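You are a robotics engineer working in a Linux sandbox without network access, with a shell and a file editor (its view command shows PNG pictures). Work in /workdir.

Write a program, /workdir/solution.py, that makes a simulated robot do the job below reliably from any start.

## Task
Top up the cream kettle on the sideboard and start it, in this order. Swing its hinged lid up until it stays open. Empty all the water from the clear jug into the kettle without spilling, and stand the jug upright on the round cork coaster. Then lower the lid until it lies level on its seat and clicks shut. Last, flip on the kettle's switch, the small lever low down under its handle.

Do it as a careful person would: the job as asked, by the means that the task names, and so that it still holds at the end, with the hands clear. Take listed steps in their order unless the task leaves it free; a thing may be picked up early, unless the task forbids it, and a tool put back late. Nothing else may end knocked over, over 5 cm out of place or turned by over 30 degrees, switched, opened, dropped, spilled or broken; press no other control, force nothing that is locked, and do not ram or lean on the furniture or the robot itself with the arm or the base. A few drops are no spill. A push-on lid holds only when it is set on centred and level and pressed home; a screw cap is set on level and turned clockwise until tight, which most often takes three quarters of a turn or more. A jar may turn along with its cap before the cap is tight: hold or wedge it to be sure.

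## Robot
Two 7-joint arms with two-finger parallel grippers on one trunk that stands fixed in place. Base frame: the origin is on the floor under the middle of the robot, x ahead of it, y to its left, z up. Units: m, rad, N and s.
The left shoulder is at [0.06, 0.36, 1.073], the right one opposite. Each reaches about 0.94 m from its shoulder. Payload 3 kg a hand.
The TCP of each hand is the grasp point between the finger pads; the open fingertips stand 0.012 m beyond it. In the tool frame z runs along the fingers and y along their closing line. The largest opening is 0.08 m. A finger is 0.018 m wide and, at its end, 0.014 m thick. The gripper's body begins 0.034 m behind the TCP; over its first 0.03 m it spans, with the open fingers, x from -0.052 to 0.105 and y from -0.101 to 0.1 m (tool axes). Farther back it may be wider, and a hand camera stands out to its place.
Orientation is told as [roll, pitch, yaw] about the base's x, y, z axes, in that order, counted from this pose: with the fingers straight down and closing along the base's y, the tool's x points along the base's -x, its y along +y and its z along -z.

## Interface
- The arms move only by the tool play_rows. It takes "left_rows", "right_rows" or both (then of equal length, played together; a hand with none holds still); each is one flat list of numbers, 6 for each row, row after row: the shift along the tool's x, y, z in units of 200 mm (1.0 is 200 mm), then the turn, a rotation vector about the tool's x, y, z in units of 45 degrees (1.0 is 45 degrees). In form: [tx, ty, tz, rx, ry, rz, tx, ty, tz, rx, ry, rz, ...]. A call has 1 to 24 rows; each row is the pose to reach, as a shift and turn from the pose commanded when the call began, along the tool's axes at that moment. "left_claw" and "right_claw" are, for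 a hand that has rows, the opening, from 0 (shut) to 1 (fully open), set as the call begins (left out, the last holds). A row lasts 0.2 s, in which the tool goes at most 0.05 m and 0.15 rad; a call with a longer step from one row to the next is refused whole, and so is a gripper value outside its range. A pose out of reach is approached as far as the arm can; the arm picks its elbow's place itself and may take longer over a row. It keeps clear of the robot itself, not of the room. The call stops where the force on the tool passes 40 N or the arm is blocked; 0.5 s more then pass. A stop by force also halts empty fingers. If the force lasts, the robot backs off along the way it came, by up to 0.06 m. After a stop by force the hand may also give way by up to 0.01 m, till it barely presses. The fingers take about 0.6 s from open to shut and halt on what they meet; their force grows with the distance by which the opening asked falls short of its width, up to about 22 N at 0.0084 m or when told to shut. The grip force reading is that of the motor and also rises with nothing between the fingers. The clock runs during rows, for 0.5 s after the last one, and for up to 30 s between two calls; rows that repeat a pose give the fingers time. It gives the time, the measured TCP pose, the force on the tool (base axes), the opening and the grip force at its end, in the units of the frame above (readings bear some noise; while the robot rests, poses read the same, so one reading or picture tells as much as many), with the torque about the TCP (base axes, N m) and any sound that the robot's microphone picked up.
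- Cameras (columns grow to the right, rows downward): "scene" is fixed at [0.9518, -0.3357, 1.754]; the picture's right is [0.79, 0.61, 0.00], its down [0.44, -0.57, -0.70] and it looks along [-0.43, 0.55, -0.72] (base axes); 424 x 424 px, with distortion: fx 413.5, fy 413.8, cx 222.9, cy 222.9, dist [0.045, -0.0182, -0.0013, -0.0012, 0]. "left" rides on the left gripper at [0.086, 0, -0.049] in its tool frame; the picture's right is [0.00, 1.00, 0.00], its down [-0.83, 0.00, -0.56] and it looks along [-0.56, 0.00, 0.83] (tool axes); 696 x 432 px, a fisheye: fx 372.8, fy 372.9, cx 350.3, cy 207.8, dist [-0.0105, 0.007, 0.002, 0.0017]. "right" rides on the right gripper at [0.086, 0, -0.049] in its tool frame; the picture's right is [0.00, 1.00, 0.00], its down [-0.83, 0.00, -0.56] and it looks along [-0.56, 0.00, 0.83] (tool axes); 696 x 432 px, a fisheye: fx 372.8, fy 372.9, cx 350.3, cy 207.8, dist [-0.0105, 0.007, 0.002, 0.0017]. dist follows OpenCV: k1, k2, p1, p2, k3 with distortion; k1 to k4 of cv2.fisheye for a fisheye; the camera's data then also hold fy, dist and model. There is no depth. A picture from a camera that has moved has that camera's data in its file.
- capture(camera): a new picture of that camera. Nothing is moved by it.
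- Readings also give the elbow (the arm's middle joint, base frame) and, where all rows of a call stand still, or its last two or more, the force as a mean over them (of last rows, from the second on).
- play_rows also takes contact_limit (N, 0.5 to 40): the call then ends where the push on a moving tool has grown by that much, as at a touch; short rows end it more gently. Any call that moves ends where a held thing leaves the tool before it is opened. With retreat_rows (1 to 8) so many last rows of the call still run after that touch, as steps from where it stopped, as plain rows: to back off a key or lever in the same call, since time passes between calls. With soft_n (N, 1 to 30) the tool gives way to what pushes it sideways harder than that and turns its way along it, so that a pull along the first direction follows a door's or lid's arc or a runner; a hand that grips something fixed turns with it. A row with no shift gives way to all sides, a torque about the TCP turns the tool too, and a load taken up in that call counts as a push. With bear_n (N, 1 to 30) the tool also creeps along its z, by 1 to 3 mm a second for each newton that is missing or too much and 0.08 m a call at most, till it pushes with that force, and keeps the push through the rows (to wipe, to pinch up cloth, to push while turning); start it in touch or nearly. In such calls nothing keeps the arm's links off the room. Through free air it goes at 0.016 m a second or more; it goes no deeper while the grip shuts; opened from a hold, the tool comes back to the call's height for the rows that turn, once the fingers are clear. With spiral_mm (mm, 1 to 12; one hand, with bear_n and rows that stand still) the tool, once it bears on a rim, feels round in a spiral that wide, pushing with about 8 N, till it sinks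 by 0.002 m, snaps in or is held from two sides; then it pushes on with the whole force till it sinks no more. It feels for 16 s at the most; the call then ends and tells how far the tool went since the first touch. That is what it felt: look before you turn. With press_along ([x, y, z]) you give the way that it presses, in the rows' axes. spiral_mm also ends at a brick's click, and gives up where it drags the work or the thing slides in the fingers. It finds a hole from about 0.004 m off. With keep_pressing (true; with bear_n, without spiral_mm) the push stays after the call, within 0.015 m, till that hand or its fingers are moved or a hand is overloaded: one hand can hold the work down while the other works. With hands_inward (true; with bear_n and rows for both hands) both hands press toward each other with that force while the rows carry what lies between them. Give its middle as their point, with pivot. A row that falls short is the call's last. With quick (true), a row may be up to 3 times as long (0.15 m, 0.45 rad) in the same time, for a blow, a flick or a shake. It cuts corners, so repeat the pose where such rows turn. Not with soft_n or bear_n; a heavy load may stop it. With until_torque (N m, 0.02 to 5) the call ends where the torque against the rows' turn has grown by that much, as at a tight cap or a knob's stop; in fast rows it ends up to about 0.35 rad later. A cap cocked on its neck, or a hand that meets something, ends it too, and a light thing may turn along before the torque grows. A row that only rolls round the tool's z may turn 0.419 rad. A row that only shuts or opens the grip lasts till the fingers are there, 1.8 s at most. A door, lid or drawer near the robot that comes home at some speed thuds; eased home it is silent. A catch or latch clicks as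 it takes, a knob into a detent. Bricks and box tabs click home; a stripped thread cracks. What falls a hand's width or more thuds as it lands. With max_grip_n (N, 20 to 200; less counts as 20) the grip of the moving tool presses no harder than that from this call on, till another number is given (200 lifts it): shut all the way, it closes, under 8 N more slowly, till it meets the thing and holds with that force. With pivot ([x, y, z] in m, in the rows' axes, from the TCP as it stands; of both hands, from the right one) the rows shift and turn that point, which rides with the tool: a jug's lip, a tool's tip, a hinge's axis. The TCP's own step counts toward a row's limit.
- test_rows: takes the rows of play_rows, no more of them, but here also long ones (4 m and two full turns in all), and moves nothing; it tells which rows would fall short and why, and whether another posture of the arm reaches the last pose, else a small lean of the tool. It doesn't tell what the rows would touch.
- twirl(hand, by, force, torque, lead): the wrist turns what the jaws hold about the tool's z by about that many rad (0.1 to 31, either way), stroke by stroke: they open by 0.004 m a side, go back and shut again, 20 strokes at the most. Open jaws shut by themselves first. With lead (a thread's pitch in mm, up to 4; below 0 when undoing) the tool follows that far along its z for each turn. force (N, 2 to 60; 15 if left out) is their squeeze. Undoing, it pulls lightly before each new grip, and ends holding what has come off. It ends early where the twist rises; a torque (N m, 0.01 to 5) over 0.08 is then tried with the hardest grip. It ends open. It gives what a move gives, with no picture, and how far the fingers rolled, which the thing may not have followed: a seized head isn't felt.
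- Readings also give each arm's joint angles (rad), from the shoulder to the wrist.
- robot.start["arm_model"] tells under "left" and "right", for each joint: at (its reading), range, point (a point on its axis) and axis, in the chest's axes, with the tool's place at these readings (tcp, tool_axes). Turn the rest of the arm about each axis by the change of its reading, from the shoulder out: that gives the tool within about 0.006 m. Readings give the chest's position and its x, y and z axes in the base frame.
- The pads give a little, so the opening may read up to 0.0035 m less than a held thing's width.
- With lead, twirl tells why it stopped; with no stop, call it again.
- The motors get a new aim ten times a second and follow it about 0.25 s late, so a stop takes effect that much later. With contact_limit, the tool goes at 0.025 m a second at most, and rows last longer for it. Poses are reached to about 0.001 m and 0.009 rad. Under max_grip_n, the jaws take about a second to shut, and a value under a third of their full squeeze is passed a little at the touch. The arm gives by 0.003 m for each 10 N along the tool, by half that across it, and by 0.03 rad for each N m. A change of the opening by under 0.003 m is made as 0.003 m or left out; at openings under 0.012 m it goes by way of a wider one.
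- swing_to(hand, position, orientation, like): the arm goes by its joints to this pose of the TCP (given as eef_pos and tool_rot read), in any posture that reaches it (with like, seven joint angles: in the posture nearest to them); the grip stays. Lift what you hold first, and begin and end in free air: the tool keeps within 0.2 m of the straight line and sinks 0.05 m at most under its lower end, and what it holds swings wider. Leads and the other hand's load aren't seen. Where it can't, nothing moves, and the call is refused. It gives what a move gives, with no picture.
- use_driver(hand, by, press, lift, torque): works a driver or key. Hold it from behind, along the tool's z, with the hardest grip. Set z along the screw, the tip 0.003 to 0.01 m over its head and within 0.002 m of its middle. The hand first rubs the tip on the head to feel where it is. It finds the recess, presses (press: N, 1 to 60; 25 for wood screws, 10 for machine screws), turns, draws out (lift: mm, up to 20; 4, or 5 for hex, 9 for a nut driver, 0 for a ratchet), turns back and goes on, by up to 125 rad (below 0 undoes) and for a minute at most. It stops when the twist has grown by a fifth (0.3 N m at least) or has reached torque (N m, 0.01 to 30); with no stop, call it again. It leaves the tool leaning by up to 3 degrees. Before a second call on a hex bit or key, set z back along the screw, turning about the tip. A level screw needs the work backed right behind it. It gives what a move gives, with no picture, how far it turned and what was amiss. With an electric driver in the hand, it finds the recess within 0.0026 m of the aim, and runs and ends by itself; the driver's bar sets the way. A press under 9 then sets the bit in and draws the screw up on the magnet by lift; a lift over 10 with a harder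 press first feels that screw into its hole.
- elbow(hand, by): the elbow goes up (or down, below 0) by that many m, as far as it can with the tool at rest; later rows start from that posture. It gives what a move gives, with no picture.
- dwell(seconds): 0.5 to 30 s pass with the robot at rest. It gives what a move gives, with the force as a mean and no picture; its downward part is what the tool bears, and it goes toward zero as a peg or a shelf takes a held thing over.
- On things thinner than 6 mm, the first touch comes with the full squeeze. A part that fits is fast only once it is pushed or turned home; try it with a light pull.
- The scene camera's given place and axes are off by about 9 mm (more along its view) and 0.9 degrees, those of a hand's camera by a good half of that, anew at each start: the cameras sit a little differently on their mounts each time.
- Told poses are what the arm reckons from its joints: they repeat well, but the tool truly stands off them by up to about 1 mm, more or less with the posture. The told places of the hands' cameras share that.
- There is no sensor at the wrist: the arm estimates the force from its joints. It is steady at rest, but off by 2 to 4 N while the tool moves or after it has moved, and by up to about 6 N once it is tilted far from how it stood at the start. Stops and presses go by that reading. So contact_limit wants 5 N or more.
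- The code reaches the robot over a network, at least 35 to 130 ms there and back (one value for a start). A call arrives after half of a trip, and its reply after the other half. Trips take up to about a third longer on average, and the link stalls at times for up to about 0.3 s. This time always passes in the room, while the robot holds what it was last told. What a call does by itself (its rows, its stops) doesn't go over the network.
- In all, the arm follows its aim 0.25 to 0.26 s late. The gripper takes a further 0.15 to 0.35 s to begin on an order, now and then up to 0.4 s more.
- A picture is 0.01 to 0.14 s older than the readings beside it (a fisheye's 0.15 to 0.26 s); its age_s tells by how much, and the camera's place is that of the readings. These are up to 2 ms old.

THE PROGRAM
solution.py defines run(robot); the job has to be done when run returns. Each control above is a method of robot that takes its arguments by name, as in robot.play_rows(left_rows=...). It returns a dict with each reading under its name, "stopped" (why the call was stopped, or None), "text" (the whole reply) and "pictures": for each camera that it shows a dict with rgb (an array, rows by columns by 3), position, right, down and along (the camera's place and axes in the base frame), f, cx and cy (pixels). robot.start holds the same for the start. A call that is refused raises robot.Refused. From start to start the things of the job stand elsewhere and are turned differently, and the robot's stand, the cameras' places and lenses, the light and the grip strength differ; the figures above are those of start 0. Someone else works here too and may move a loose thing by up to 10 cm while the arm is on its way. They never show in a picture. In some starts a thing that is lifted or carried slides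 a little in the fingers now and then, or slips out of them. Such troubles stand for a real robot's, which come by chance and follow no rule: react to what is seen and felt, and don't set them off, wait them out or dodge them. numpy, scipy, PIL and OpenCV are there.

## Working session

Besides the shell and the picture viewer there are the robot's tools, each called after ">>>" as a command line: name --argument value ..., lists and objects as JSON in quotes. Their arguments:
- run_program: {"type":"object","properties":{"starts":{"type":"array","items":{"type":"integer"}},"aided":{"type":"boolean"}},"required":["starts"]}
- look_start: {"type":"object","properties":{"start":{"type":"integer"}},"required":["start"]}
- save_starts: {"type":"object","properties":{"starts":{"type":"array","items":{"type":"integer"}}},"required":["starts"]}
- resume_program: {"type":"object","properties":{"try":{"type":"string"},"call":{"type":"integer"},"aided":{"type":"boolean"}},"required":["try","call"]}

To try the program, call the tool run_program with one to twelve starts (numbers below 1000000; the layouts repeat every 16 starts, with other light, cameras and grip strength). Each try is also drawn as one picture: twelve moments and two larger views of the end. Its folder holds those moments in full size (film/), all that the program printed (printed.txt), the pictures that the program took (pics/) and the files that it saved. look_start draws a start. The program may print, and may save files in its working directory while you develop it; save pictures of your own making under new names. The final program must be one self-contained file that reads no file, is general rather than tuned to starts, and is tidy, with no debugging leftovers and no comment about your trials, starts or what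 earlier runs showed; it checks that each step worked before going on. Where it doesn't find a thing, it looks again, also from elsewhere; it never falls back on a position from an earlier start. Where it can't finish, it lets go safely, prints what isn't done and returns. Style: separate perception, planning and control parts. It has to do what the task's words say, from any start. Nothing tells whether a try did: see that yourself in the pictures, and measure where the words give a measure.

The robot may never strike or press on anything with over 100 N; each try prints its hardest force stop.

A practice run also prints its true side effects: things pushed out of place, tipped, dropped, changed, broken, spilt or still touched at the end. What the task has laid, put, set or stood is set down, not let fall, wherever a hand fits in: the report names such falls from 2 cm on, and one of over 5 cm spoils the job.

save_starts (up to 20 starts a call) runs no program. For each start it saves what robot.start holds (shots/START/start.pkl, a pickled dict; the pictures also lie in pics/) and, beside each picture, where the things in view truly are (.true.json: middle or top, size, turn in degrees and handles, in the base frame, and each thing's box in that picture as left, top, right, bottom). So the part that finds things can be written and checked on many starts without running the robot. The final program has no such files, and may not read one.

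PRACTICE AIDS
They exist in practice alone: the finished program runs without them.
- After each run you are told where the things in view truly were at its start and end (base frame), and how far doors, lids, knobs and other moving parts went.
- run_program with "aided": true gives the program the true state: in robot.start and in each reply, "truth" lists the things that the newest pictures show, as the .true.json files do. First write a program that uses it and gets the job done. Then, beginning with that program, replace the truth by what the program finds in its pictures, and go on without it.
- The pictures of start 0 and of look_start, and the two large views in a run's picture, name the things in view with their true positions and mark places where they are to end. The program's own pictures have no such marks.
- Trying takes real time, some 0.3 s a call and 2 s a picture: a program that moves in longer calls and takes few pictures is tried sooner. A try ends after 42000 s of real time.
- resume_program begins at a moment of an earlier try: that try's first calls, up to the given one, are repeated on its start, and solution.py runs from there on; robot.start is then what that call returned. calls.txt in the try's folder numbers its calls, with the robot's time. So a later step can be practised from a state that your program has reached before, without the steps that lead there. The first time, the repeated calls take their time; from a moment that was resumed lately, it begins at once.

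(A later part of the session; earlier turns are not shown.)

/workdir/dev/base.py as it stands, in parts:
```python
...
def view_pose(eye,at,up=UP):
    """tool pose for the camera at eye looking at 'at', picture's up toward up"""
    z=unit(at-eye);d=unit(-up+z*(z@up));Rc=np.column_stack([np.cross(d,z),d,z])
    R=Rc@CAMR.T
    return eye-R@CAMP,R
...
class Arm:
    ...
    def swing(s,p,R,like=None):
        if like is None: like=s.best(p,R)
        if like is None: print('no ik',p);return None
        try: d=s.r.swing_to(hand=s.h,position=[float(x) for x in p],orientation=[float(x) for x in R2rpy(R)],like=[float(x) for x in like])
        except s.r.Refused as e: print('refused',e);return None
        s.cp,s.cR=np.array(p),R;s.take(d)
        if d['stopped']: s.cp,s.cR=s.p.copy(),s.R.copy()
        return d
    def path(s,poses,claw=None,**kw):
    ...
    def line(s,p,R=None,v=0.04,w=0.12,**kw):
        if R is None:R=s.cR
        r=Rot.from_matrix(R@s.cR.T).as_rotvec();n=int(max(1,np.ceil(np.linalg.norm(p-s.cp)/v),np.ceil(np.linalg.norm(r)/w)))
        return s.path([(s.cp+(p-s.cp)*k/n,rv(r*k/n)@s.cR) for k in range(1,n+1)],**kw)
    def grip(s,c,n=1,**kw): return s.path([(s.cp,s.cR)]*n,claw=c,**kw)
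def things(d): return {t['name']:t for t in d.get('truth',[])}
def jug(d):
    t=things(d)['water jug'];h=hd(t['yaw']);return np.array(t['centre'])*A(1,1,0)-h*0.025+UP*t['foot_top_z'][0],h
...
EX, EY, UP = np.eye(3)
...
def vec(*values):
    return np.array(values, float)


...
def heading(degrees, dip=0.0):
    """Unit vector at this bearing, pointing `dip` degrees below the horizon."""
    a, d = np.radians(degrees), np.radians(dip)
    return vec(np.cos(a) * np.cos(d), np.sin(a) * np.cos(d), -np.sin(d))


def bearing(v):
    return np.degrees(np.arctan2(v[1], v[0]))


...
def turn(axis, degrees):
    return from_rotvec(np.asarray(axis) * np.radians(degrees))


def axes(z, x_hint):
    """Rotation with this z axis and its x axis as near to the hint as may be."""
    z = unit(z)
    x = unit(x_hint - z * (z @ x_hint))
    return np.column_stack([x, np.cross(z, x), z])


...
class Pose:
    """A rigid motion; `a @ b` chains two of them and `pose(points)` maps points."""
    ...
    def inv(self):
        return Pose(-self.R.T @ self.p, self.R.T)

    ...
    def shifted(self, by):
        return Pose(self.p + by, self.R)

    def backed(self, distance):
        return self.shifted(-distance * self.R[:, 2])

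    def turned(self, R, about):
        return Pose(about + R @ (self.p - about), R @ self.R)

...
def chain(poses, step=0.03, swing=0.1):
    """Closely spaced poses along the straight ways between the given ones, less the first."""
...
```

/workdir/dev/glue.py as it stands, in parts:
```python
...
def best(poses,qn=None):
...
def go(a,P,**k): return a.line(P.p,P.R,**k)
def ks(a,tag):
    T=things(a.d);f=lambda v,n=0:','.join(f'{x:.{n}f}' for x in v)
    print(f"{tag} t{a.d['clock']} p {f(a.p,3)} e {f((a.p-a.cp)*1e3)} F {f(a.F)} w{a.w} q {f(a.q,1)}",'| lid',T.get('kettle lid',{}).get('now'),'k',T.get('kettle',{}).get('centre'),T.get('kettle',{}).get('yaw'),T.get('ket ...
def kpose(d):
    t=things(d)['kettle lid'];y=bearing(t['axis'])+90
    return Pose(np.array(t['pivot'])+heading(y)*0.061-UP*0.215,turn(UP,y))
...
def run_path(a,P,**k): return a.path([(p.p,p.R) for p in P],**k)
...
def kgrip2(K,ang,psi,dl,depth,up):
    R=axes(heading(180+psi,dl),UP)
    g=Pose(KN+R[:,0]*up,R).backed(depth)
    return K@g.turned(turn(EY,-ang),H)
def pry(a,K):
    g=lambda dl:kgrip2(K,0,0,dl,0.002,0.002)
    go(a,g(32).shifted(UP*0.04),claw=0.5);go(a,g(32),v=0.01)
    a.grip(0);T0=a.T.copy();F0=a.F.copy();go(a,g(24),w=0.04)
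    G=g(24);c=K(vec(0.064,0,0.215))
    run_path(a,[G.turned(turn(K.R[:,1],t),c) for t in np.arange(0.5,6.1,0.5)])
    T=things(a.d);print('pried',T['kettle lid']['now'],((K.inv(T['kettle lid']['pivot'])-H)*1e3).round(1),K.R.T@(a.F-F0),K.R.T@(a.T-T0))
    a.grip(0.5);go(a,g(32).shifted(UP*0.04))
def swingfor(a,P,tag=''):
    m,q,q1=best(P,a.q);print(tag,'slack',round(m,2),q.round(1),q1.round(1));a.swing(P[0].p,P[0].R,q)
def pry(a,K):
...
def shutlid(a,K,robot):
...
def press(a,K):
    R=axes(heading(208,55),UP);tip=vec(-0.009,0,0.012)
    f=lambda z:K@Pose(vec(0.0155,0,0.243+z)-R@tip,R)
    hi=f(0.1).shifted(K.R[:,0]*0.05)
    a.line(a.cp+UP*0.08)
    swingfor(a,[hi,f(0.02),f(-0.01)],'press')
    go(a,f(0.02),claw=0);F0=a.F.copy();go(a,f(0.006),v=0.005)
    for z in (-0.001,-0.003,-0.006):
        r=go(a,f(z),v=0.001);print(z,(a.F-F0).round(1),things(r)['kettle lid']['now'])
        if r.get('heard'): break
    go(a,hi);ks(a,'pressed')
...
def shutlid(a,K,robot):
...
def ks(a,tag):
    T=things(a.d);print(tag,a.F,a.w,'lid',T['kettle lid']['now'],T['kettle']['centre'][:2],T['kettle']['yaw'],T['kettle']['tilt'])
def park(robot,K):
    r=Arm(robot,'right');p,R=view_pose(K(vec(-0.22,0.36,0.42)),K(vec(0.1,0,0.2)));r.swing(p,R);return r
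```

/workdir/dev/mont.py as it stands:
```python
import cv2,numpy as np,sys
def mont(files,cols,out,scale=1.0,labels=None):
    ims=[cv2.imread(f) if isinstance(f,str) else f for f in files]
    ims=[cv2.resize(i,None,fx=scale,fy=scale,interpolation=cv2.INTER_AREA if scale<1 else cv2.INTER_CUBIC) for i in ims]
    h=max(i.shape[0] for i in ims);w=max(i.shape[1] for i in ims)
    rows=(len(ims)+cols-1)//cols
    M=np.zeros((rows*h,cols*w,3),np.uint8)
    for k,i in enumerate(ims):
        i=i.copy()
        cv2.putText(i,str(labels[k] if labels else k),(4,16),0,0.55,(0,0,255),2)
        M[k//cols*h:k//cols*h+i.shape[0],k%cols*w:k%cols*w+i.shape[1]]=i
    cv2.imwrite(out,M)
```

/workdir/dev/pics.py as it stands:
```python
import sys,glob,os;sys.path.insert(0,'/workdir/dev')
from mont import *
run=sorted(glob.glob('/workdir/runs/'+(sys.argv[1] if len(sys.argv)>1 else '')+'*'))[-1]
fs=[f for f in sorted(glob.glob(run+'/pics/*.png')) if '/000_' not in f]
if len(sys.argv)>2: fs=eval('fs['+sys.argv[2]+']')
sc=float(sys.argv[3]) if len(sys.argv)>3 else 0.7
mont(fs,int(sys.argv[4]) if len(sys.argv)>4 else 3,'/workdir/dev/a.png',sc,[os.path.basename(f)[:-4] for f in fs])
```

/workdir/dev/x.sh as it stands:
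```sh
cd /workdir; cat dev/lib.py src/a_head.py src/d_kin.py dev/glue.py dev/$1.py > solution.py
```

```bash
cd /workdir; sed -i 's/for z in (-0.001,-0.003,-0.006):/for z in np.arange(-0.003,-0.022,-0.003):/; s/print(z,(a.F-F0).round(1),things/print(round(z,3),(K.inv(a.p+a.R@tip)*1e3).round(1),(a.F-F0).round(1),things/' dev/glue.py; cat >> dev/glue.py <<'EOF'
def openlid(a,K,top=78,psi=50,depth=0.0065,up=0.0045,d1=-7):
    f=lambda t:kgrip2(K,t,psi,np.interp(t,[3,top],[16,d1]),depth,up)
    hi=f(3).backed(0.06).shifted(UP*0.1)
    swingfor(a,[hi]+[f(t) for t in np.linspace(3,top,12)],'open')
    go(a,f(2.8).shifted(UP*0.04),claw=0.5);go(a,f(2.8),v=0.01)
    a.grip(0)
    run_path(a,[f(t) for t in np.linspace(4,top,24)]);ks(a,'top')
    a.grip(0.5);go(a,Pose(a.cp,a.cR).backed(0.07),v=0.01);a.line(a.cp+K.R[:,0]*0.15+K.R[:,1]*0.03);ks(a,'away')
EOF
cat > dev/e7.py <<'EOF'
def run(robot):
    a=Arm(robot);K=kpose(robot.start);park(robot,K)
    pry(a,K)
    for e in ((0,0,0),(0.001,0.001,0.001),(-0.001,-0.001,-0.001)):
        openlid(a,kpose(a.d)@Pose(e));robot.capture(camera='right')
        if things(a.d)['kettle lid']['now']>30: shutlid(a,kpose(a.d),robot);a.line(a.cp+UP*0.08)
    press(a,kpose(a.d))
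EOF
bash dev/x.sh e7
```

```text
(no output)
```

>>> run_program --starts '[10]' --aided true

```text
start 10: the program ran to its end; ended at 151 s after 75 calls; force stops 0; side effects: none; picture: runs/022_start10/film.png
truly, at the start (base frame, m): kettle lid middle [0.862, 0.14, 1.035], turned to -0.0 degrees (shut 0.0, open 82.0); water jug middle [0.752, 0.42, 0.925], turned -90.0 degrees; kettle middle [0.881, 0.12, 0.934], turned -45.0 degrees; coaster middle [0.525, 0.497, 0.823], turned -137.0 degrees; kettle switch middle [0.83, 0.035, 0.858], turned to 0.0 degrees (shut 0.0, open 14.0)
truly, at the end (base frame, m): kettle lid middle [0.865, 0.137, 1.035], turned to -0.0 degrees (shut 0.0, open 82.0); water jug middle [0.752, 0.42, 0.925], turned -90.0 degrees; kettle middle [0.884, 0.117, 0.934], turned -44.0 degrees; coaster middle [0.525, 0.497, 0.823], turned -137.0 degrees; kettle switch middle [0.834, 0.032, 0.858], turned to 0.0 degrees (shut 0.0, open 14.0); kettle base plug middle [1.119, 0.222, 1.02], turned -45.0 degrees; kettle base middle [0.859, 0.142, 0.831], turned -45.0 degrees; kettle base cord middle [1.059, 0.211, 0.863]
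truly, parts that move: kettle lid turns from 0 (shut) to 82 (open) degrees: -0 at the start, -0 to 81.9 on the way, -0 at the end; kettle switch turns from 0 (shut) to 14 (open) degrees: 0 at the start, 0 to 0 on the way, 0 at the end
pry slack 0.37 [0.2 0.3 0.  1.6 1.2 0.6 1.7] [0.  0.6 0.3 1.5 1.8 0.5 1. ]
pried 4.8 [ 0.  0. -0.] [0.7 1.4 3.4] [-0.163 -0.544  0.02 ]
open slack 0.13 [ 1.3  0.7 -1.3  1.9 -0.2 -0.2 -2.3] [ 0.6  1.1 -0.5  0.7 -0.3  0.9 -3.3]
top [-2.   1.7  2.4] 0.023 lid 76.9 [0.882, 0.119] -44.0 0
away [ 0.1 -0.2  1.6] 0.04 lid 81.9 [0.882, 0.119] -44.0 0
shut1 slack 0.35 [ 0.2  0.5 -0.   1.2  0.5  0.9  0.8] [0.1 0.6 0.1 1.5 0.7 0.5 0.5]
half [-1.6 -1.   1. ] 0.033 lid 52.9 [0.882, 0.119] -44.0 0
wide [-1.7 -1.2  0.6] 0.072 lid 41.1 [0.882, 0.119] -44.0 0
low [-1.4 -0.3  0.9] 0.072 lid 7.8 [0.882, 0.119] -44.0 0
out [-1.4  0.4  1.3] 0.072 lid 2.9 [0.882, 0.119] -44.0 0
open slack 0.03 [ 0.8  0.3 -0.6  1.7 -1.6  0.2 -1.3] [ 0.4  1.1 -0.1  0.6 -0.7  1.  -3.2]
top [-1.7  1.1  1.7] 0.0228 lid 76.7 [0.882, 0.119] -44.0 0
away [-1.4  1.4  3.2] 0.0398 lid 81.9 [0.882, 0.119] -44.0 0
shut-1 slack 0.35 [ 0.3  0.5 -0.1  1.2  0.5  0.9 -2.4] [ 0.2  0.6  0.   1.5  0.8  0.5 -2.7]
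half [-1.7 -0.8  1.8] 0.0328 lid 52.7 [0.882, 0.119] -44.0 0
wide [-1.8 -0.8  1.6] 0.072 lid 41.0 [0.882, 0.119] -44.0 0
low [-1.5 -0.8  1.7] 0.072 lid 7.3 [0.882, 0.119] -44.0 0
out [-1.5  0.1  0.7] 0.0718 lid 2.9 [0.882, 0.119] -44.0 0
open slack -0.5 [ 1.3  0.7 -1.3  1.8 -0.7 -0.1 -1.8] [ 0.5  1.1 -0.4  0.5 -0.5  1.  -3.3]
top [-3.2  0.1  4.5] 0.0228 lid 76.3 [0.884, 0.117] -44.0 0
away [0.1 1.7 2.8] 0.0398 lid 76.2 [0.884, 0.117] -44.0 0
shut-1 slack 0.33 [-0.   0.5  0.3  1.2  0.3  0.8 -2.3] [-0.1  0.6  0.4  1.5  0.4  0.5 -2.5]
half [-1.3 -0.6  2.8] 0.033 lid 52.7 [0.884, 0.117] -44.0 0
wide [-1.4 -0.6  2.8] 0.072 lid 41.1 [0.884, 0.117] -44.0 0
low [-1.3 -0.2  2.2] 0.072 lid 7.9 [0.884, 0.117] -44.0 0
out [-1.3  0.2  0.6] 0.072 lid 2.9 [0.884, 0.117] -44.0 0
press slack 0.58 [-0.2  0.4  0.5  1.5 -0.3  0.7 -3.1] [-0.1  0.7  0.4  1.4 -0.4  0.5 -3. ]
-0.003 [ 15.8  -0.4 245.1] [ 0.4 -0.1  7.3] 2.2
-0.006 [ 16.   -0.4 244.6] [ 0.6  0.2 11.3] 1.8
   !! {'heard': 'click'}
-0.009 [ 16.7  -0.4 242.4] [-3.6  2.1 10.6] 0.1
pressed [-0.5  0.6  0.6] 0.0 lid -0.0 [0.884, 0.117] -44.0 0
```

```bash
cd /workdir; cat dev/e3.py; cat dev/t2.py; python3 dev/pics.py 022 :4 0.9 2
```

```text
def run(robot):
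    a=Arm(robot);J,h=jug(robot.start);s=np.cross(UP,h)
    def dw(tag): js(a,tag)
    R=frame(-UP,h);p=J-s*0.0475+UP*0.187
    a.line(p+UP*0.07,R,claw=0.5);a.line(p,v=0.02)
    a.grip(0)
    a.line(p+UP*0.025,v=0.01)
    S=A(0.86,0.142,0.82)+hd(135)*0.22;dy=np.radians(-92)
    a.path([(J+(S-J)*k+rv(UP*dy*k)@(p-J)+UP*0.025,rv(UP*dy*k)@R) for k in np.linspace(0,1,25)[1:]])
    a.line(a.cp-UP*0.023,v=0.01);a.grip(0.5);a.line(a.cp+UP*0.2);dw('released')
    J,h=jug(a.d);s=np.cross(UP,h)
    G=Pose((0.103,0,0.12),turn(EY,10)@turn(UP,-13)@turn(EX,8)@axes(-EY,UP)).backed(0.002)
    g=Pose(J,turn(UP,bearing(h)))@G
    pre=g.backed(0.08);hi=pre.shifted(UP*0.25);up=g.shifted(UP*0.2)
    m,q,_=best([hi,pre,g,up,up.turned(turn(-s,70),up.p)],a.q);print(m,q)
    a.swing(hi.p,hi.R,q);dw('above');go(a,pre,claw=0.42);dw('pre');robot.capture(camera='left');go(a,g,v=0.01);dw('at handle');robot.capture(camera='left')
    a.grip(0);dw('gripped')
    p=a.cp;R=a.cR
    a.line(p+UP*0.03,v=0.01);dw('lifted')
    a.line(p+UP*0.06,v=0.01);dw('lifted')
    a.line(p+UP*0.2,v=0.01);dw('lifted');robot.capture(camera='scene');robot.capture(camera='left')
    for t in (20,40,60,70,40,0):
        a.line(a.cp,rv(-s*np.radians(t))@R,w=0.07);dw(f'tilt{t}')
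        if t==70: robot.capture(camera='scene');robot.capture(camera='left')
import sys,time;sys.path.insert(0,'/workdir/dev')
import lib
exec(open('/workdir/src/a_head.py').read()+open('/workdir/src/d_kin.py').read())
k=Kinematics(lib.MODEL['left'],Pose((0,0,1.073)))
def best(poses):
    q=k.postures(poses[0],150)
    if not len(q): return -9,None,None
    Q=[q];s=k.slack(q)
    for p in chain(poses,0.04,0.15):
        q,m=k.solve(p,q,4);s=np.minimum(s,np.where(m<1e-3,k.slack(q),-1));Q.append(q)
        s=np.where(k.balls(q)[:,2:4,2].min(1)>1.05,s,np.minimum(s,-0.5))
    i=s.argmax();return s[i],Q[0][i],Q[-1][i]
if __name__=='__main__':
 for K in (vec(0.86,0.142,0.82),vec(0.825,0.177,0.82),vec(0.86,0.213,0.82)):
  print(K)
  for hy in (105,120,135,150):
   for dip in (0,15):
    row=[]
    for u,v in ((0.22,-0.08),(0.22,0.02),(0.22,0.12),(0.32,-0.08),(0.32,0.02),(0.32,0.12),(0.42,0)):
        G=Pose((0.103,0,0.12),turn(EY,10)@turn(UP,-13)@turn(EX,dip)@axes(-EY,UP))
        J=Pose(K+heading(135)*u+heading(45)*v,turn(UP,hy))
        lip=vec(-0.062,0,0.21)
        def pour(t,z): R=turn(UP,125)@turn(EY,-t);return Pose(K+UP*z+heading(125)*0.02-R@lip,R)
        g=J@G
        s,q0,q1=best([g.backed(0.06),g,g.shifted(UP*0.15),pour(60,0.28)@G,pour(110,0.24)@G])
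        row.append(f'{s:5.2f}'+(f'({q0[4]:4.1f},{q0[5]:4.1f}>{q1[4]:4.1f},{q1[5]:4.1f})' if s>0 else ' '*21))
    print(hy,dip,' '.join(row))
```

View /workdir/dev/a.png

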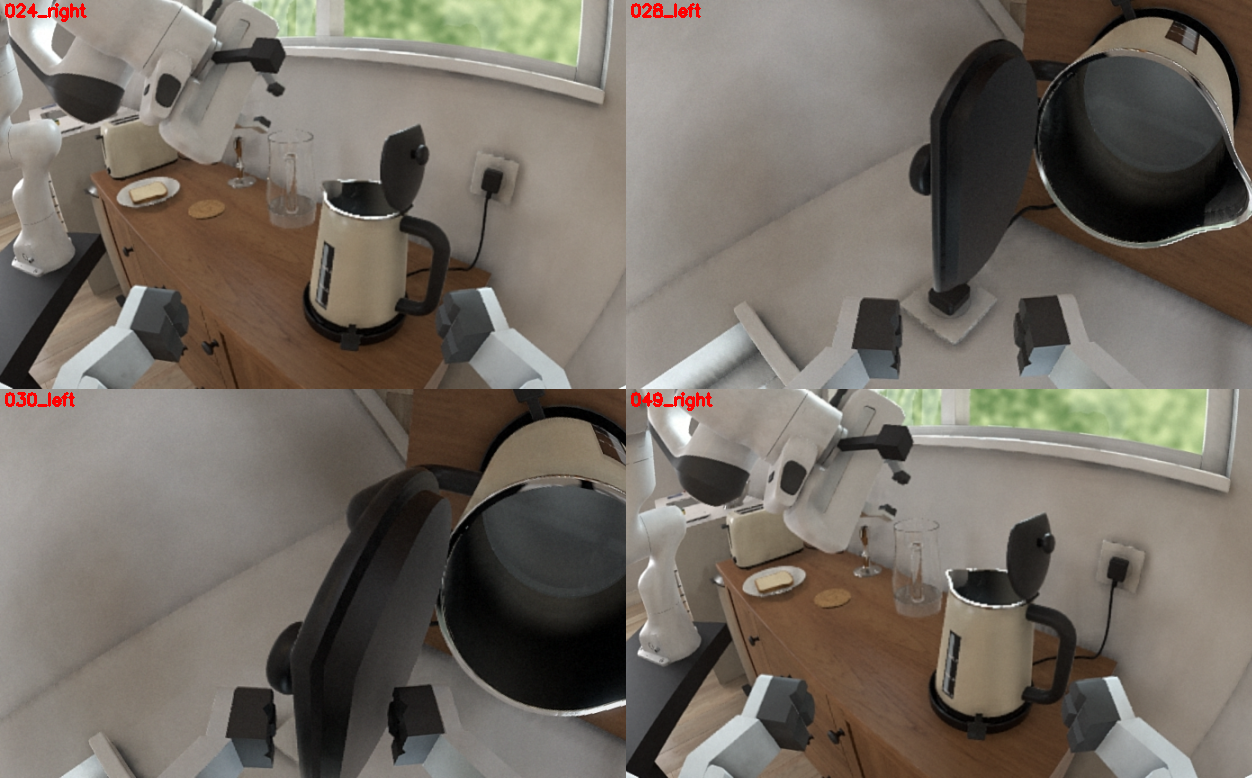

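```bash
cd /workdir; cat >> dev/glue.py <<'EOF'
def park(robot,K):
    r=Arm(robot,'right');p,R=view_pose(K(vec(-0.15,0.34,0.38)),K(vec(0.08,0,0.2)));r.swing(p,R);return r
def jpose(d):
    J,h=jug(d);return Pose(J,turn(UP,bearing(h)))
def jj(a,tag,K):
    t=things(a.d).get('water jug');f=lambda v,n=0:','.join(f'{x:.{n}f}' for x in v)
    print(f"{tag} F {f(a.F)} w{a.w}",f"c {f(K.inv(t['centre'])*1e3)} yaw {t['yaw']} tilt {t['tilt']} z {t['foot_top_z'][0]} h {f(a.R.T@(np.array(t['handles'][0])-a.p)*1e3)} c {f(a.R.T@(np.array(t['centre'])-a.p)*1e3)}" if t else '',{k:v for k,v in t.items() if k not in('name','box','size','centre','yaw','tilt','foot_top_z','handles')} or '')
def carry(a,K,goal):
    J=jpose(a.d);opts=[]
    for side in (1,-1):
      for sg in (1,-1):
        G=Pose((0,side*0.0475,0.187),axes(-UP,EX*sg))
        P=[(J@G).shifted(UP*0.16),J@G,(J@G).shifted(UP*0.025)]+[j@G for j in chain([J.shifted(UP*0.025),goal.shifted(UP*0.025)],0.015,0.08)]+[goal@G,(goal@G).shifted(UP*0.16)]
        opts.append((best(P,a.q)[0],len(opts),P))
    P=max(opts)[2];swingfor(a,P,'carry')
    go(a,P[1].shifted(UP*0.06),claw=0.5);a.r.capture(camera='left');go(a,P[1],v=0.01);a.grip(0);go(a,P[2],v=0.005);run_path(a,P[3:-2]);jj(a,'carried',K);a.r.capture(camera='left')
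    go(a,P[-2].shifted(UP*0.002),v=0.004);jj(a,'down',K);a.grip(0.5);go(a,P[-1]);jj(a,'free',K)
LOOP=Pose((0.103,0,0.12),turn(EY,10)@turn(UP,-13)@turn(EX,8)@axes(-EY,UP)).backed(0.002)
LIP=vec(-0.062,0,0.21)
def pour(a,K,robot):
    J=jpose(a.d);g=J@LOOP;pre=g.backed(0.08);hi=pre.shifted(UP*0.25)
    def hand(t):
        sag=np.interp(t,[23,49,65,110],[23,9,2,0]);inhand=Pose().turned(turn(UP,-10)@turn(EY,-sag),LOOP.p)
        R=turn(UP,-10)@turn(EY,-t);z=np.interp(t,[23,45,70,90,112],[0.30,0.29,0.255,0.242,0.24]);x=np.interp(t,[23,45,60,112],[0.09,0.04,0.022,0.025])
        return K@Pose(heading(-10)*x+UP*z-R@LIP,R)@inhand.inv@LOOP
    T=[hand(t) for t in np.r_[np.arange(23,65,3),np.arange(65,112,1.)]]
    swingfor(a,[hi,pre,g,g.shifted(UP*0.08)]+T[::4],'pour')
    go(a,pre,claw=0.42);robot.capture(camera='left');go(a,g,v=0.01);robot.capture(camera='left');a.grip(0);jj(a,'gripped',K)
    go(a,g.shifted(UP*0.08),v=0.008);jj(a,'lifted',K);go(a,T[0],v=0.015)
    for part in (T[:8],T[8:15],T[15:25],T[25:35],T[35:45],T[45:]):
        run_path(a,part);jj(a,'pour',K);robot.capture(camera='right');robot.capture(camera='left')
    robot.dwell(seconds=3);robot.capture(camera='right');robot.capture(camera='scene')
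    run_path(a,T[:14:-4]+T[14::-1]);go(a,g.shifted(UP*0.08),v=0.015);jj(a,'back',K)
    for z in (0.04,0.02,0):
        go(a,g.shifted(UP*z),v=0.005);jj(a,z,K)
    a.grip(0.42);jj(a,'open',K);go(a,pre,v=0.01);go(a,hi);jj(a,'free',K)
EOF
cat > dev/e7.py <<'EOF'
def run(robot):
    a=Arm(robot);K=kpose(robot.start);park(robot,K)
    pry(a,K);openlid(a,kpose(a.d))
    carry(a,K,K@Pose((0.23,-0.04,0),turn(UP,8)))
    pour(a,kpose(a.d),robot)
    c=things(a.d)['coaster']['centre']
    carry(a,K,Pose((c[0],c[1],0.826),turn(UP,225)))
EOF
bash dev/x.sh e7
```

```text
(no output)
```

>>> run_program --starts '[1,3]' --aided true

```text
start 1: the program ran to its end; ended at 137 s after 78 calls; force stops 0; side effects: none; picture: runs/023_start1/film.png
truly, at the start (base frame, m): kettle lid middle [0.862, 0.14, 1.035], turned to -0.0 degrees (shut 0.0, open 82.0); water jug middle [0.655, 0.284, 0.925], turned -152.0 degrees; kettle middle [0.881, 0.12, 0.934], turned -45.0 degrees; coaster middle [0.537, 0.412, 0.823], turned -5.0 degrees; kettle switch middle [0.83, 0.035, 0.858], turned to 0.0 degrees (shut 0.0, open 14.0)
truly, at the end (base frame, m): kettle lid middle [0.898, 0.106, 1.092], turned to 81.9 degrees (shut 0.0, open 82.0); water jug middle [0.529, 0.389, 0.931], turned -136.0 degrees; kettle middle [0.882, 0.121, 0.934], turned -45.0 degrees; kettle switch middle [0.831, 0.036, 0.858], turned to 0.0 degrees (shut 0.0, open 14.0); candlestick middle [0.606, 0.607, 0.89], turned -135.0 degrees; kettle base middle [0.859, 0.142, 0.831], turned -45.0 degrees
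truly, parts that move: kettle lid turns from 0 (shut) to 82 (open) degrees: -0 at the start, -0 to 81.9 on the way, 81.9 at the end; kettle switch turns from 0 (shut) to 14 (open) degrees: 0 at the start, 0 to 0 on the way, 0 at the end; top sideboard drawer slides from 0 (shut) to 318 (open) mm: 0 at the start, 0 to 0 on the way, 0 at the end
pry slack 0.35 [0.1 0.3 0.1 1.6 1.1 0.5 1.7] [-0.1  0.6  0.4  1.5  1.7  0.4  1. ]
pried 5.4 [ 0.  0. -0.] [-0.9  0.5  0.8] [-0.283  0.014  0.01 ]
open slack 0.16 [ 1.3  0.7 -1.2  1.9  0.2 -0.2 -2.7] [ 0.7  1.1 -0.8  0.7 -0.1  0.9 -3.4]
top [-0.4  0.3 -1.3] 0.0232 lid 77.4 [0.882, 0.121] -45.0 0
away [ 0.1 -0.7 -0.5] 0.0402 lid 81.9 [0.882, 0.121] -45.0 0
carry slack 0.87 [ 1.1  0.6 -1.2  1.4  0.5  1.5  0.4] [ 0.9  0.4 -1.   1.5  0.4  1.5 -0.8]
carried F -0,-1,-11 w0.0048 c 254,-31,127 yaw 142.0 tilt 4 z 0.838 h 105,46,57 c 25,43,85 
down F -2,-2,-2 w0.0046 c 253,-33,108 yaw 141.0 tilt 3 z 0.819 h 105,47,57 c 24,44,84 
free F 1,-0,-0 w0.0397 c 252,-26,105 yaw 142.0 tilt 0 z 0.82 h 104,38,213 c 24,36,242 
pour slack 0.42 [ 0.9 -0.5 -0.5  2.5 -1.9  1.2 -0.9] [ 0.8  0.6 -0.6  1.4 -1.4  1.  -3. ]
gripped F -0,-2,1 w0.0162 c 253,-24,105 yaw 141.0 tilt 0 z 0.82 h 14,-1,1 c -27,71,21 
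lifted F 0,-1,-14 w0.0189 c 262,-15,157 yaw 134.0 tilt 19 z 0.849 h 11,1,1 c -52,59,14 
pour F -1,-0,-13 w0.0162 c 176,-36,272 yaw 130.0 tilt 42 z 0.952 h 6,-1,5 c -46,66,15 
pour F -0,-1,-12 w0.0144 c 158,-34,292 yaw 135.0 tilt 65 z 0.988 h 6,-0,5 c -39,72,15 
pour F -1,-0,-14 w0.0144 c 152,-32,306 yaw 141.0 tilt 75 z 1.012 h 5,-1,5 c -38,72,15 
pour F -1,-1,-12 w0.0144 c 141,-30,321 yaw 159.0 tilt 85 z 1.041 h 5,-0,4 c -37,72,14 
pour F -1,1,-11 w0.0146 c 127,-27,337 yaw -85.0 tilt 95 z 1.058 h 5,-1,5 c -36,73,14 
pour F -1,0,-10 w0.0147 c 97,-22,361 yaw -64.0 tilt 109 z 1.058 h 5,-0,5 c -35,74,14 
back F 1,-2,-10 w0.0162 c 256,-16,164 yaw 135.0 tilt 11 z 0.86 h 6,-0,4 c -46,67,15 
0.04 F -1,-1,-8 w0.0162 c 256,-16,125 yaw 135.0 tilt 11 z 0.821 h 7,-0,4 c -46,67,15 
0.02 F -2,1,-2 w0.0149 c 254,-16,113 yaw 136.0 tilt 8 z 0.815 h 6,-0,4 c -40,70,16 
0 F -6,-0,15 w0.0144 c 251,-16,105 yaw 135.0 tilt 0 z 0.82 h 7,-0,3 c -36,72,16 
   !! {'left hand out of reach, appr': "row 1 (row 1: the arm can't take that pose from this posture; short by 0.0 m and 0.052 rad"}
open F 0,-1,-2 w0.0336 c 251,-16,105 yaw 135.0 tilt 0 z 0.82 h 6,-1,3 c -38,70,16 
free F -1,-1,-2 w0.0336 c 251,-16,105 yaw 135.0 tilt 0 z 0.82 h -232,-40,107 c -276,31,120 
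carry slack 0.76 [ 0.5  0.2 -0.5  1.6  0.1  1.4 -0.7] [ 0.6 -0.2 -0.6  2.  -0.1  1.3  0.8]
carried F -0,0,-9 w0.0046 c 415,60,134 yaw -136.0 tilt 3 z 0.846 h 104,46,56 c 23,43,84 
down F 1,-2,-1 w0.0046 c 413,60,114 yaw -136.0 tilt 3 z 0.825 h 103,46,56 c 24,43,84 
free F 0,-0,-2 w0.0397 c 409,59,111 yaw -136.0 tilt 0 z 0.826 h 103,36,214 c 23,36,243

start 3: the program ran to its end; ended at 135 s after 78 calls; force stops 0; side effects: none; picture: runs/023_start3/film.png
truly, at the start (base frame, m): kettle lid middle [0.827, 0.176, 1.035], turned to -0.0 degrees (shut 0.0, open 82.0); water jug middle [0.542, 0.298, 0.925], turned -142.0 degrees; kettle middle [0.846, 0.155, 0.934], turned -45.0 degrees; coaster middle [0.512, 0.513, 0.823], turned 107.0 degrees; kettle switch middle [0.795, 0.07, 0.858], turned to 0.0 degrees (shut 0.0, open 14.0)
truly, at the end (base frame, m): kettle lid middle [0.862, 0.139, 1.092], turned to 81.9 degrees (shut 0.0, open 82.0); water jug middle [0.503, 0.489, 0.931], turned -136.0 degrees; kettle middle [0.846, 0.154, 0.934], turned -44.0 degrees; kettle switch middle [0.797, 0.068, 0.858], turned to 0.0 degrees (shut 0.0, open 14.0); candlestick middle [0.485, 0.728, 0.89], turned -135.0 degrees; kettle base middle [0.824, 0.178, 0.831], turned -45.0 degrees; toaster plug middle [0.462, 0.879, 1.02], turned -45.0 degrees
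truly, parts that move: kettle lid turns from 0 (shut) to 82 (open) degrees: -0 at the start, -0 to 81.9 on the way, 81.9 at the end; kettle switch turns from 0 (shut) to 14 (open) degrees: 0 at the start, 0 to 0 on the way, 0 at the end; top sideboard drawer slides from 0 (shut) to 318 (open) mm: 0 at the start, 0 to 0 on the way, 0 at the end
pry slack 0.45 [0.  0.2 0.1 1.8 1.2 0.6 1.6] [-0.1  0.5  0.3  1.7  1.8  0.5  0.9]
pried 4.9 [ 0.  0. -0.] [-1.1 -1.3  3.8] [ 0.092 -0.742 -0.59 ]
open slack 0.6 [ 0.1  0.2  0.2  1.8 -1.9  0.4 -1.2] [ 0.2  0.7  0.3  1.2 -1.2  0.9 -2.9]
top [-0.2  2.7  0.5] 0.0229 lid 77.1 [0.846, 0.154] -44.0 0
away [-1.   0.2  1.8] 0.0399 lid 81.9 [0.846, 0.154] -44.0 0
carry slack 0.85 [ 0.1 -0.1  0.1  1.9  0.   1.3  0.8] [-0.   0.1  0.1  1.7 -0.   1.4 -0.6]
carried F -1,-2,-12 w0.0047 c 252,-32,122 yaw 143.0 tilt 3 z 0.833 h 104,43,63 c 23,42,90 
down F -4,-2,4 w0.0047 c 252,-31,107 yaw 143.0 tilt 2 z 0.819 h 103,43,63 c 23,43,90 
free F -1,0,0 w0.0397 c 251,-26,105 yaw 144.0 tilt 0 z 0.82 h 103,36,213 c 23,36,242 
pour slack 0.32 [ 0.  -0.5  0.2  2.6 -1.8  0.9 -0.8] [ 0.1  0.4  0.4  1.6 -1.8  1.2 -3. ]
gripped F 0,-1,3 w0.0161 c 253,-30,105 yaw 143.0 tilt 0 z 0.82 h 14,-1,-0 c -27,71,21 
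lifted F -0,1,-11 w0.0156 c 256,-21,168 yaw 137.0 tilt 11 z 0.867 h 12,2,1 c -42,67,13 
pour F -2,1,-11 w0.015 c 171,-34,277 yaw 129.0 tilt 40 z 0.961 h 12,1,0 c -40,68,13 
pour F -1,2,-9 w0.0145 c 157,-32,295 yaw 135.0 tilt 68 z 0.993 h 12,1,1 c -37,70,14 
pour F -1,1,-11 w0.0145 c 151,-31,308 yaw 143.0 tilt 79 z 1.019 h 13,0,1 c -36,70,13 
pour F -2,2,-10 w0.0145 c 141,-28,324 yaw -151.0 tilt 89 z 1.053 h 12,0,0 c -36,70,13 
pour F -1,0,-7 w0.0145 c 126,-26,340 yaw -74.0 tilt 99 z 1.053 h 12,-0,1 c -36,70,14 
pour F -1,1,-7 w0.0145 c 96,-21,364 yaw -62.0 tilt 116 z 1.055 h 13,-1,1 c -35,70,14 
back F 1,1,-6 w0.0153 c 255,-19,167 yaw 137.0 tilt 12 z 0.863 h 8,0,3 c -44,67,13 
0.04 F -0,0,-5 w0.0153 c 254,-19,127 yaw 137.0 tilt 11 z 0.823 h 9,1,3 c -44,68,13 
0.02 F -3,2,0 w0.0149 c 253,-20,114 yaw 137.0 tilt 8 z 0.815 h 9,0,3 c -41,70,13 
0 F -4,-0,10 w0.0147 c 250,-20,105 yaw 136.0 tilt 0 z 0.82 h 9,-1,2 c -35,72,15 
open F -3,-1,4 w0.0337 c 250,-20,105 yaw 137.0 tilt 0 z 0.82 h 14,-0,2 c -28,74,14 
free F -1,0,0 w0.0337 c 250,-20,105 yaw 137.0 tilt 0 z 0.82 h -231,-41,107 c -272,33,118 
carry slack 0.72 [-0.1  0.1  0.2  1.7 -0.   1.3 -0.7] [-0.2 -0.2  0.   2.   0.   1.3  0.5]
carried F 2,-1,-9 w0.0047 c 454,7,133 yaw -137.0 tilt 3 z 0.845 h 105,47,56 c 24,43,85 
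down F 2,-1,-2 w0.0047 c 453,6,113 yaw -137.0 tilt 3 z 0.825 h 104,47,56 c 24,43,85 
free F -0,-0,-2 w0.0397 c 447,6,111 yaw -136.0 tilt 0 z 0.826 h 104,37,214 c 23,36,243
```

```bash
cd /workdir; python3 - <<'EOF'
import sys,glob;sys.path.insert(0,'dev')
from mont import *
fs=sorted(glob.glob('runs/023_start1/pics/*_right.png'))[1:]
L=sorted(glob.glob('runs/023_start1/pics/*_left.png'))
mont(fs+[L[1],L[2]],3,'dev/a.png',0.8)
EOF
```

```text
(no output)
```

View /workdir/dev/a.png

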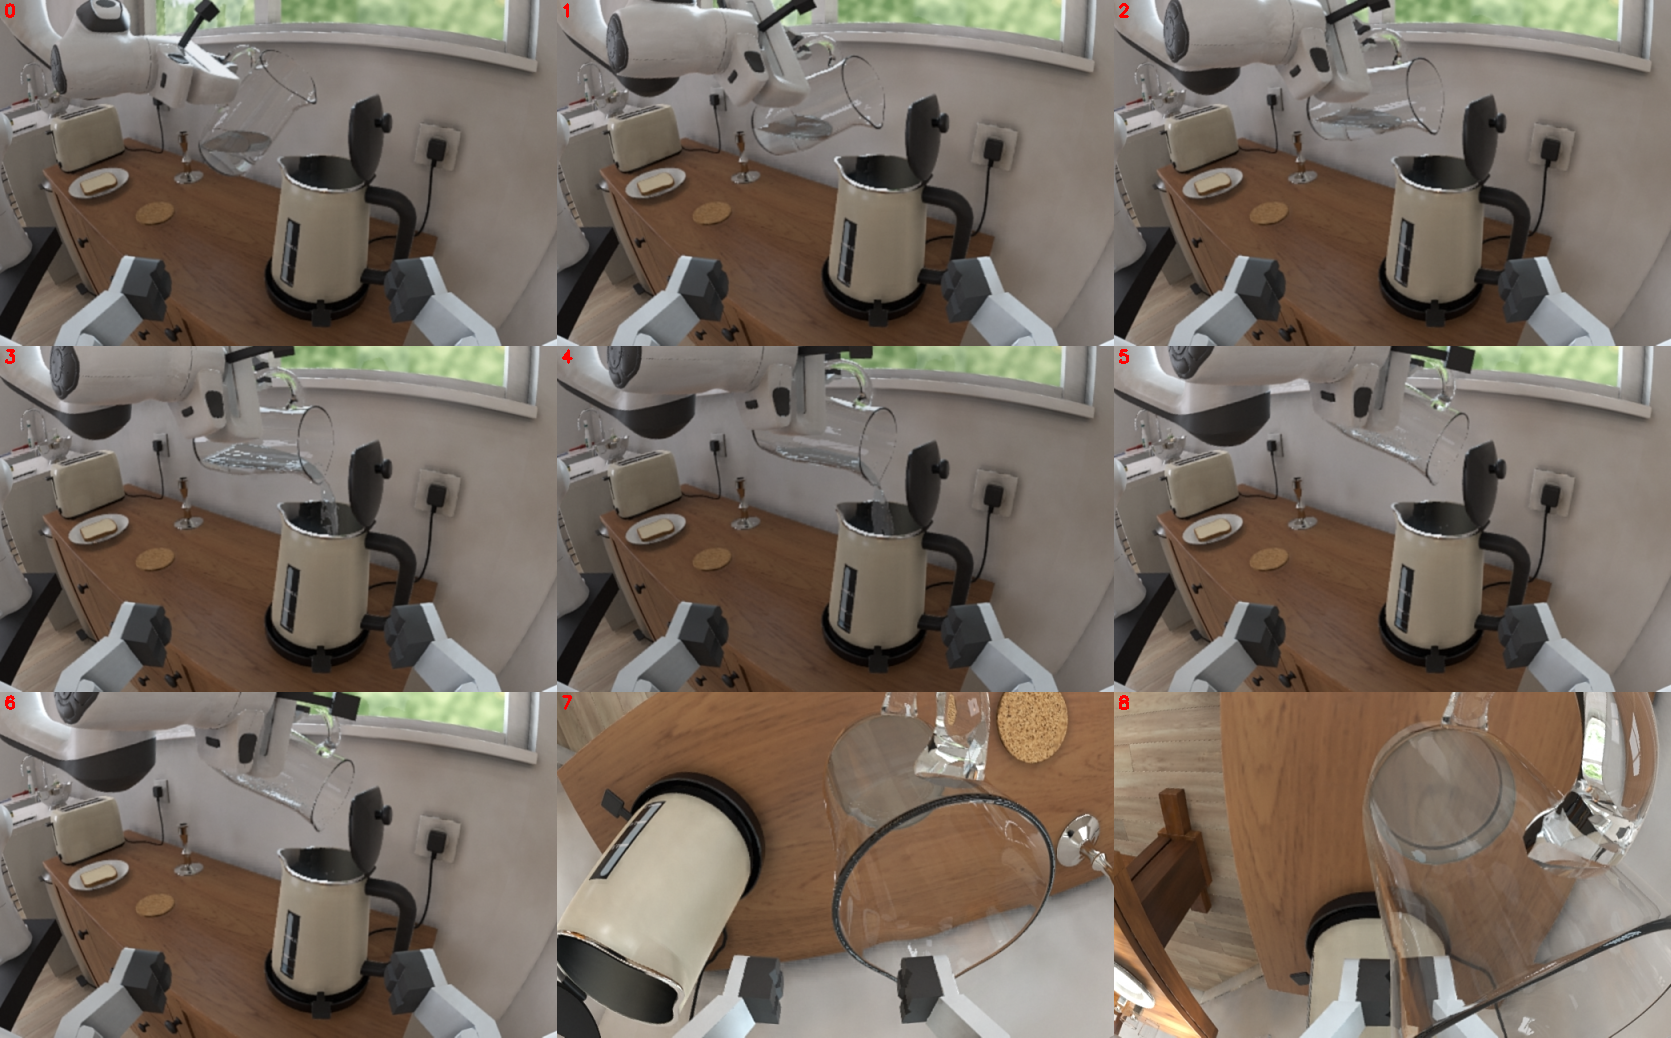

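```bash
cd /workdir; cat runs/023_start1/pics/000_left.json; echo; nproc; cat > dev/e9.py <<'EOF'
def run(robot):
    a=Arm(robot);K=kpose(robot.start);park(robot,K);out=[]
    V=[((0.04,0,0.42),(0,0,0.2),-EX),((0.0,0.05,0.42),(0,0,0.2),-EY),((0.10,0.25,0.36),(0,0,0.11),UP),((0.18,0.14,0.42),(0,0,0.14),EY),((0.2,-0.04,0.46),(0,0,0.14),-EY),
       ((0.27,0.11,0.54),(0.3,0.03,0.2),-EY),((0.46,0.13,0.54),(0.4,0.03,0.2),-EY)]
    J=K.inv(jpose(robot.start).p)
    V+=[(J+vec(0,0.07,0.42),J+UP*0.2,-EY)]
    for eye,at,up in V:
        p,R=view_pose(K(eye),K(at),K.R@up);m,q,_=best([Pose(p,R),Pose(p,R)],a.q);print(round(m,2),end=' ')
        if m>0 and a.swing(p,R,q):
            robot.dwell(seconds=0.5);out.append(robot.capture(camera='left')['pictures']['left'])
        else: out.append(None)
    r=robot.capture(camera='right');s=robot.capture(camera='scene')
    pickle.dump(dict(left=out,right=r['pictures']['right'],scene=s['pictures']['scene'],start=robot.start,truth={**things(r),**things(s)}),open('data.pkl','wb'))
EOF
bash dev/x.sh e9
```

```text
{"position": [0.3151, 0.2732, 1.4185], "right": [0.0015, 1.0, 0.0016], "down": [0.8267, -0.0021, 0.5626], "along": [0.5626, 0.0005, -0.8267], "f": 372.8, "cx": 350.3, "cy": 207.8, "fy": 372.9, "dist": [-0.0105, 0.007, 0.002, 0.0017], "model": "fisheye", "age_s": 0.186}
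2
```

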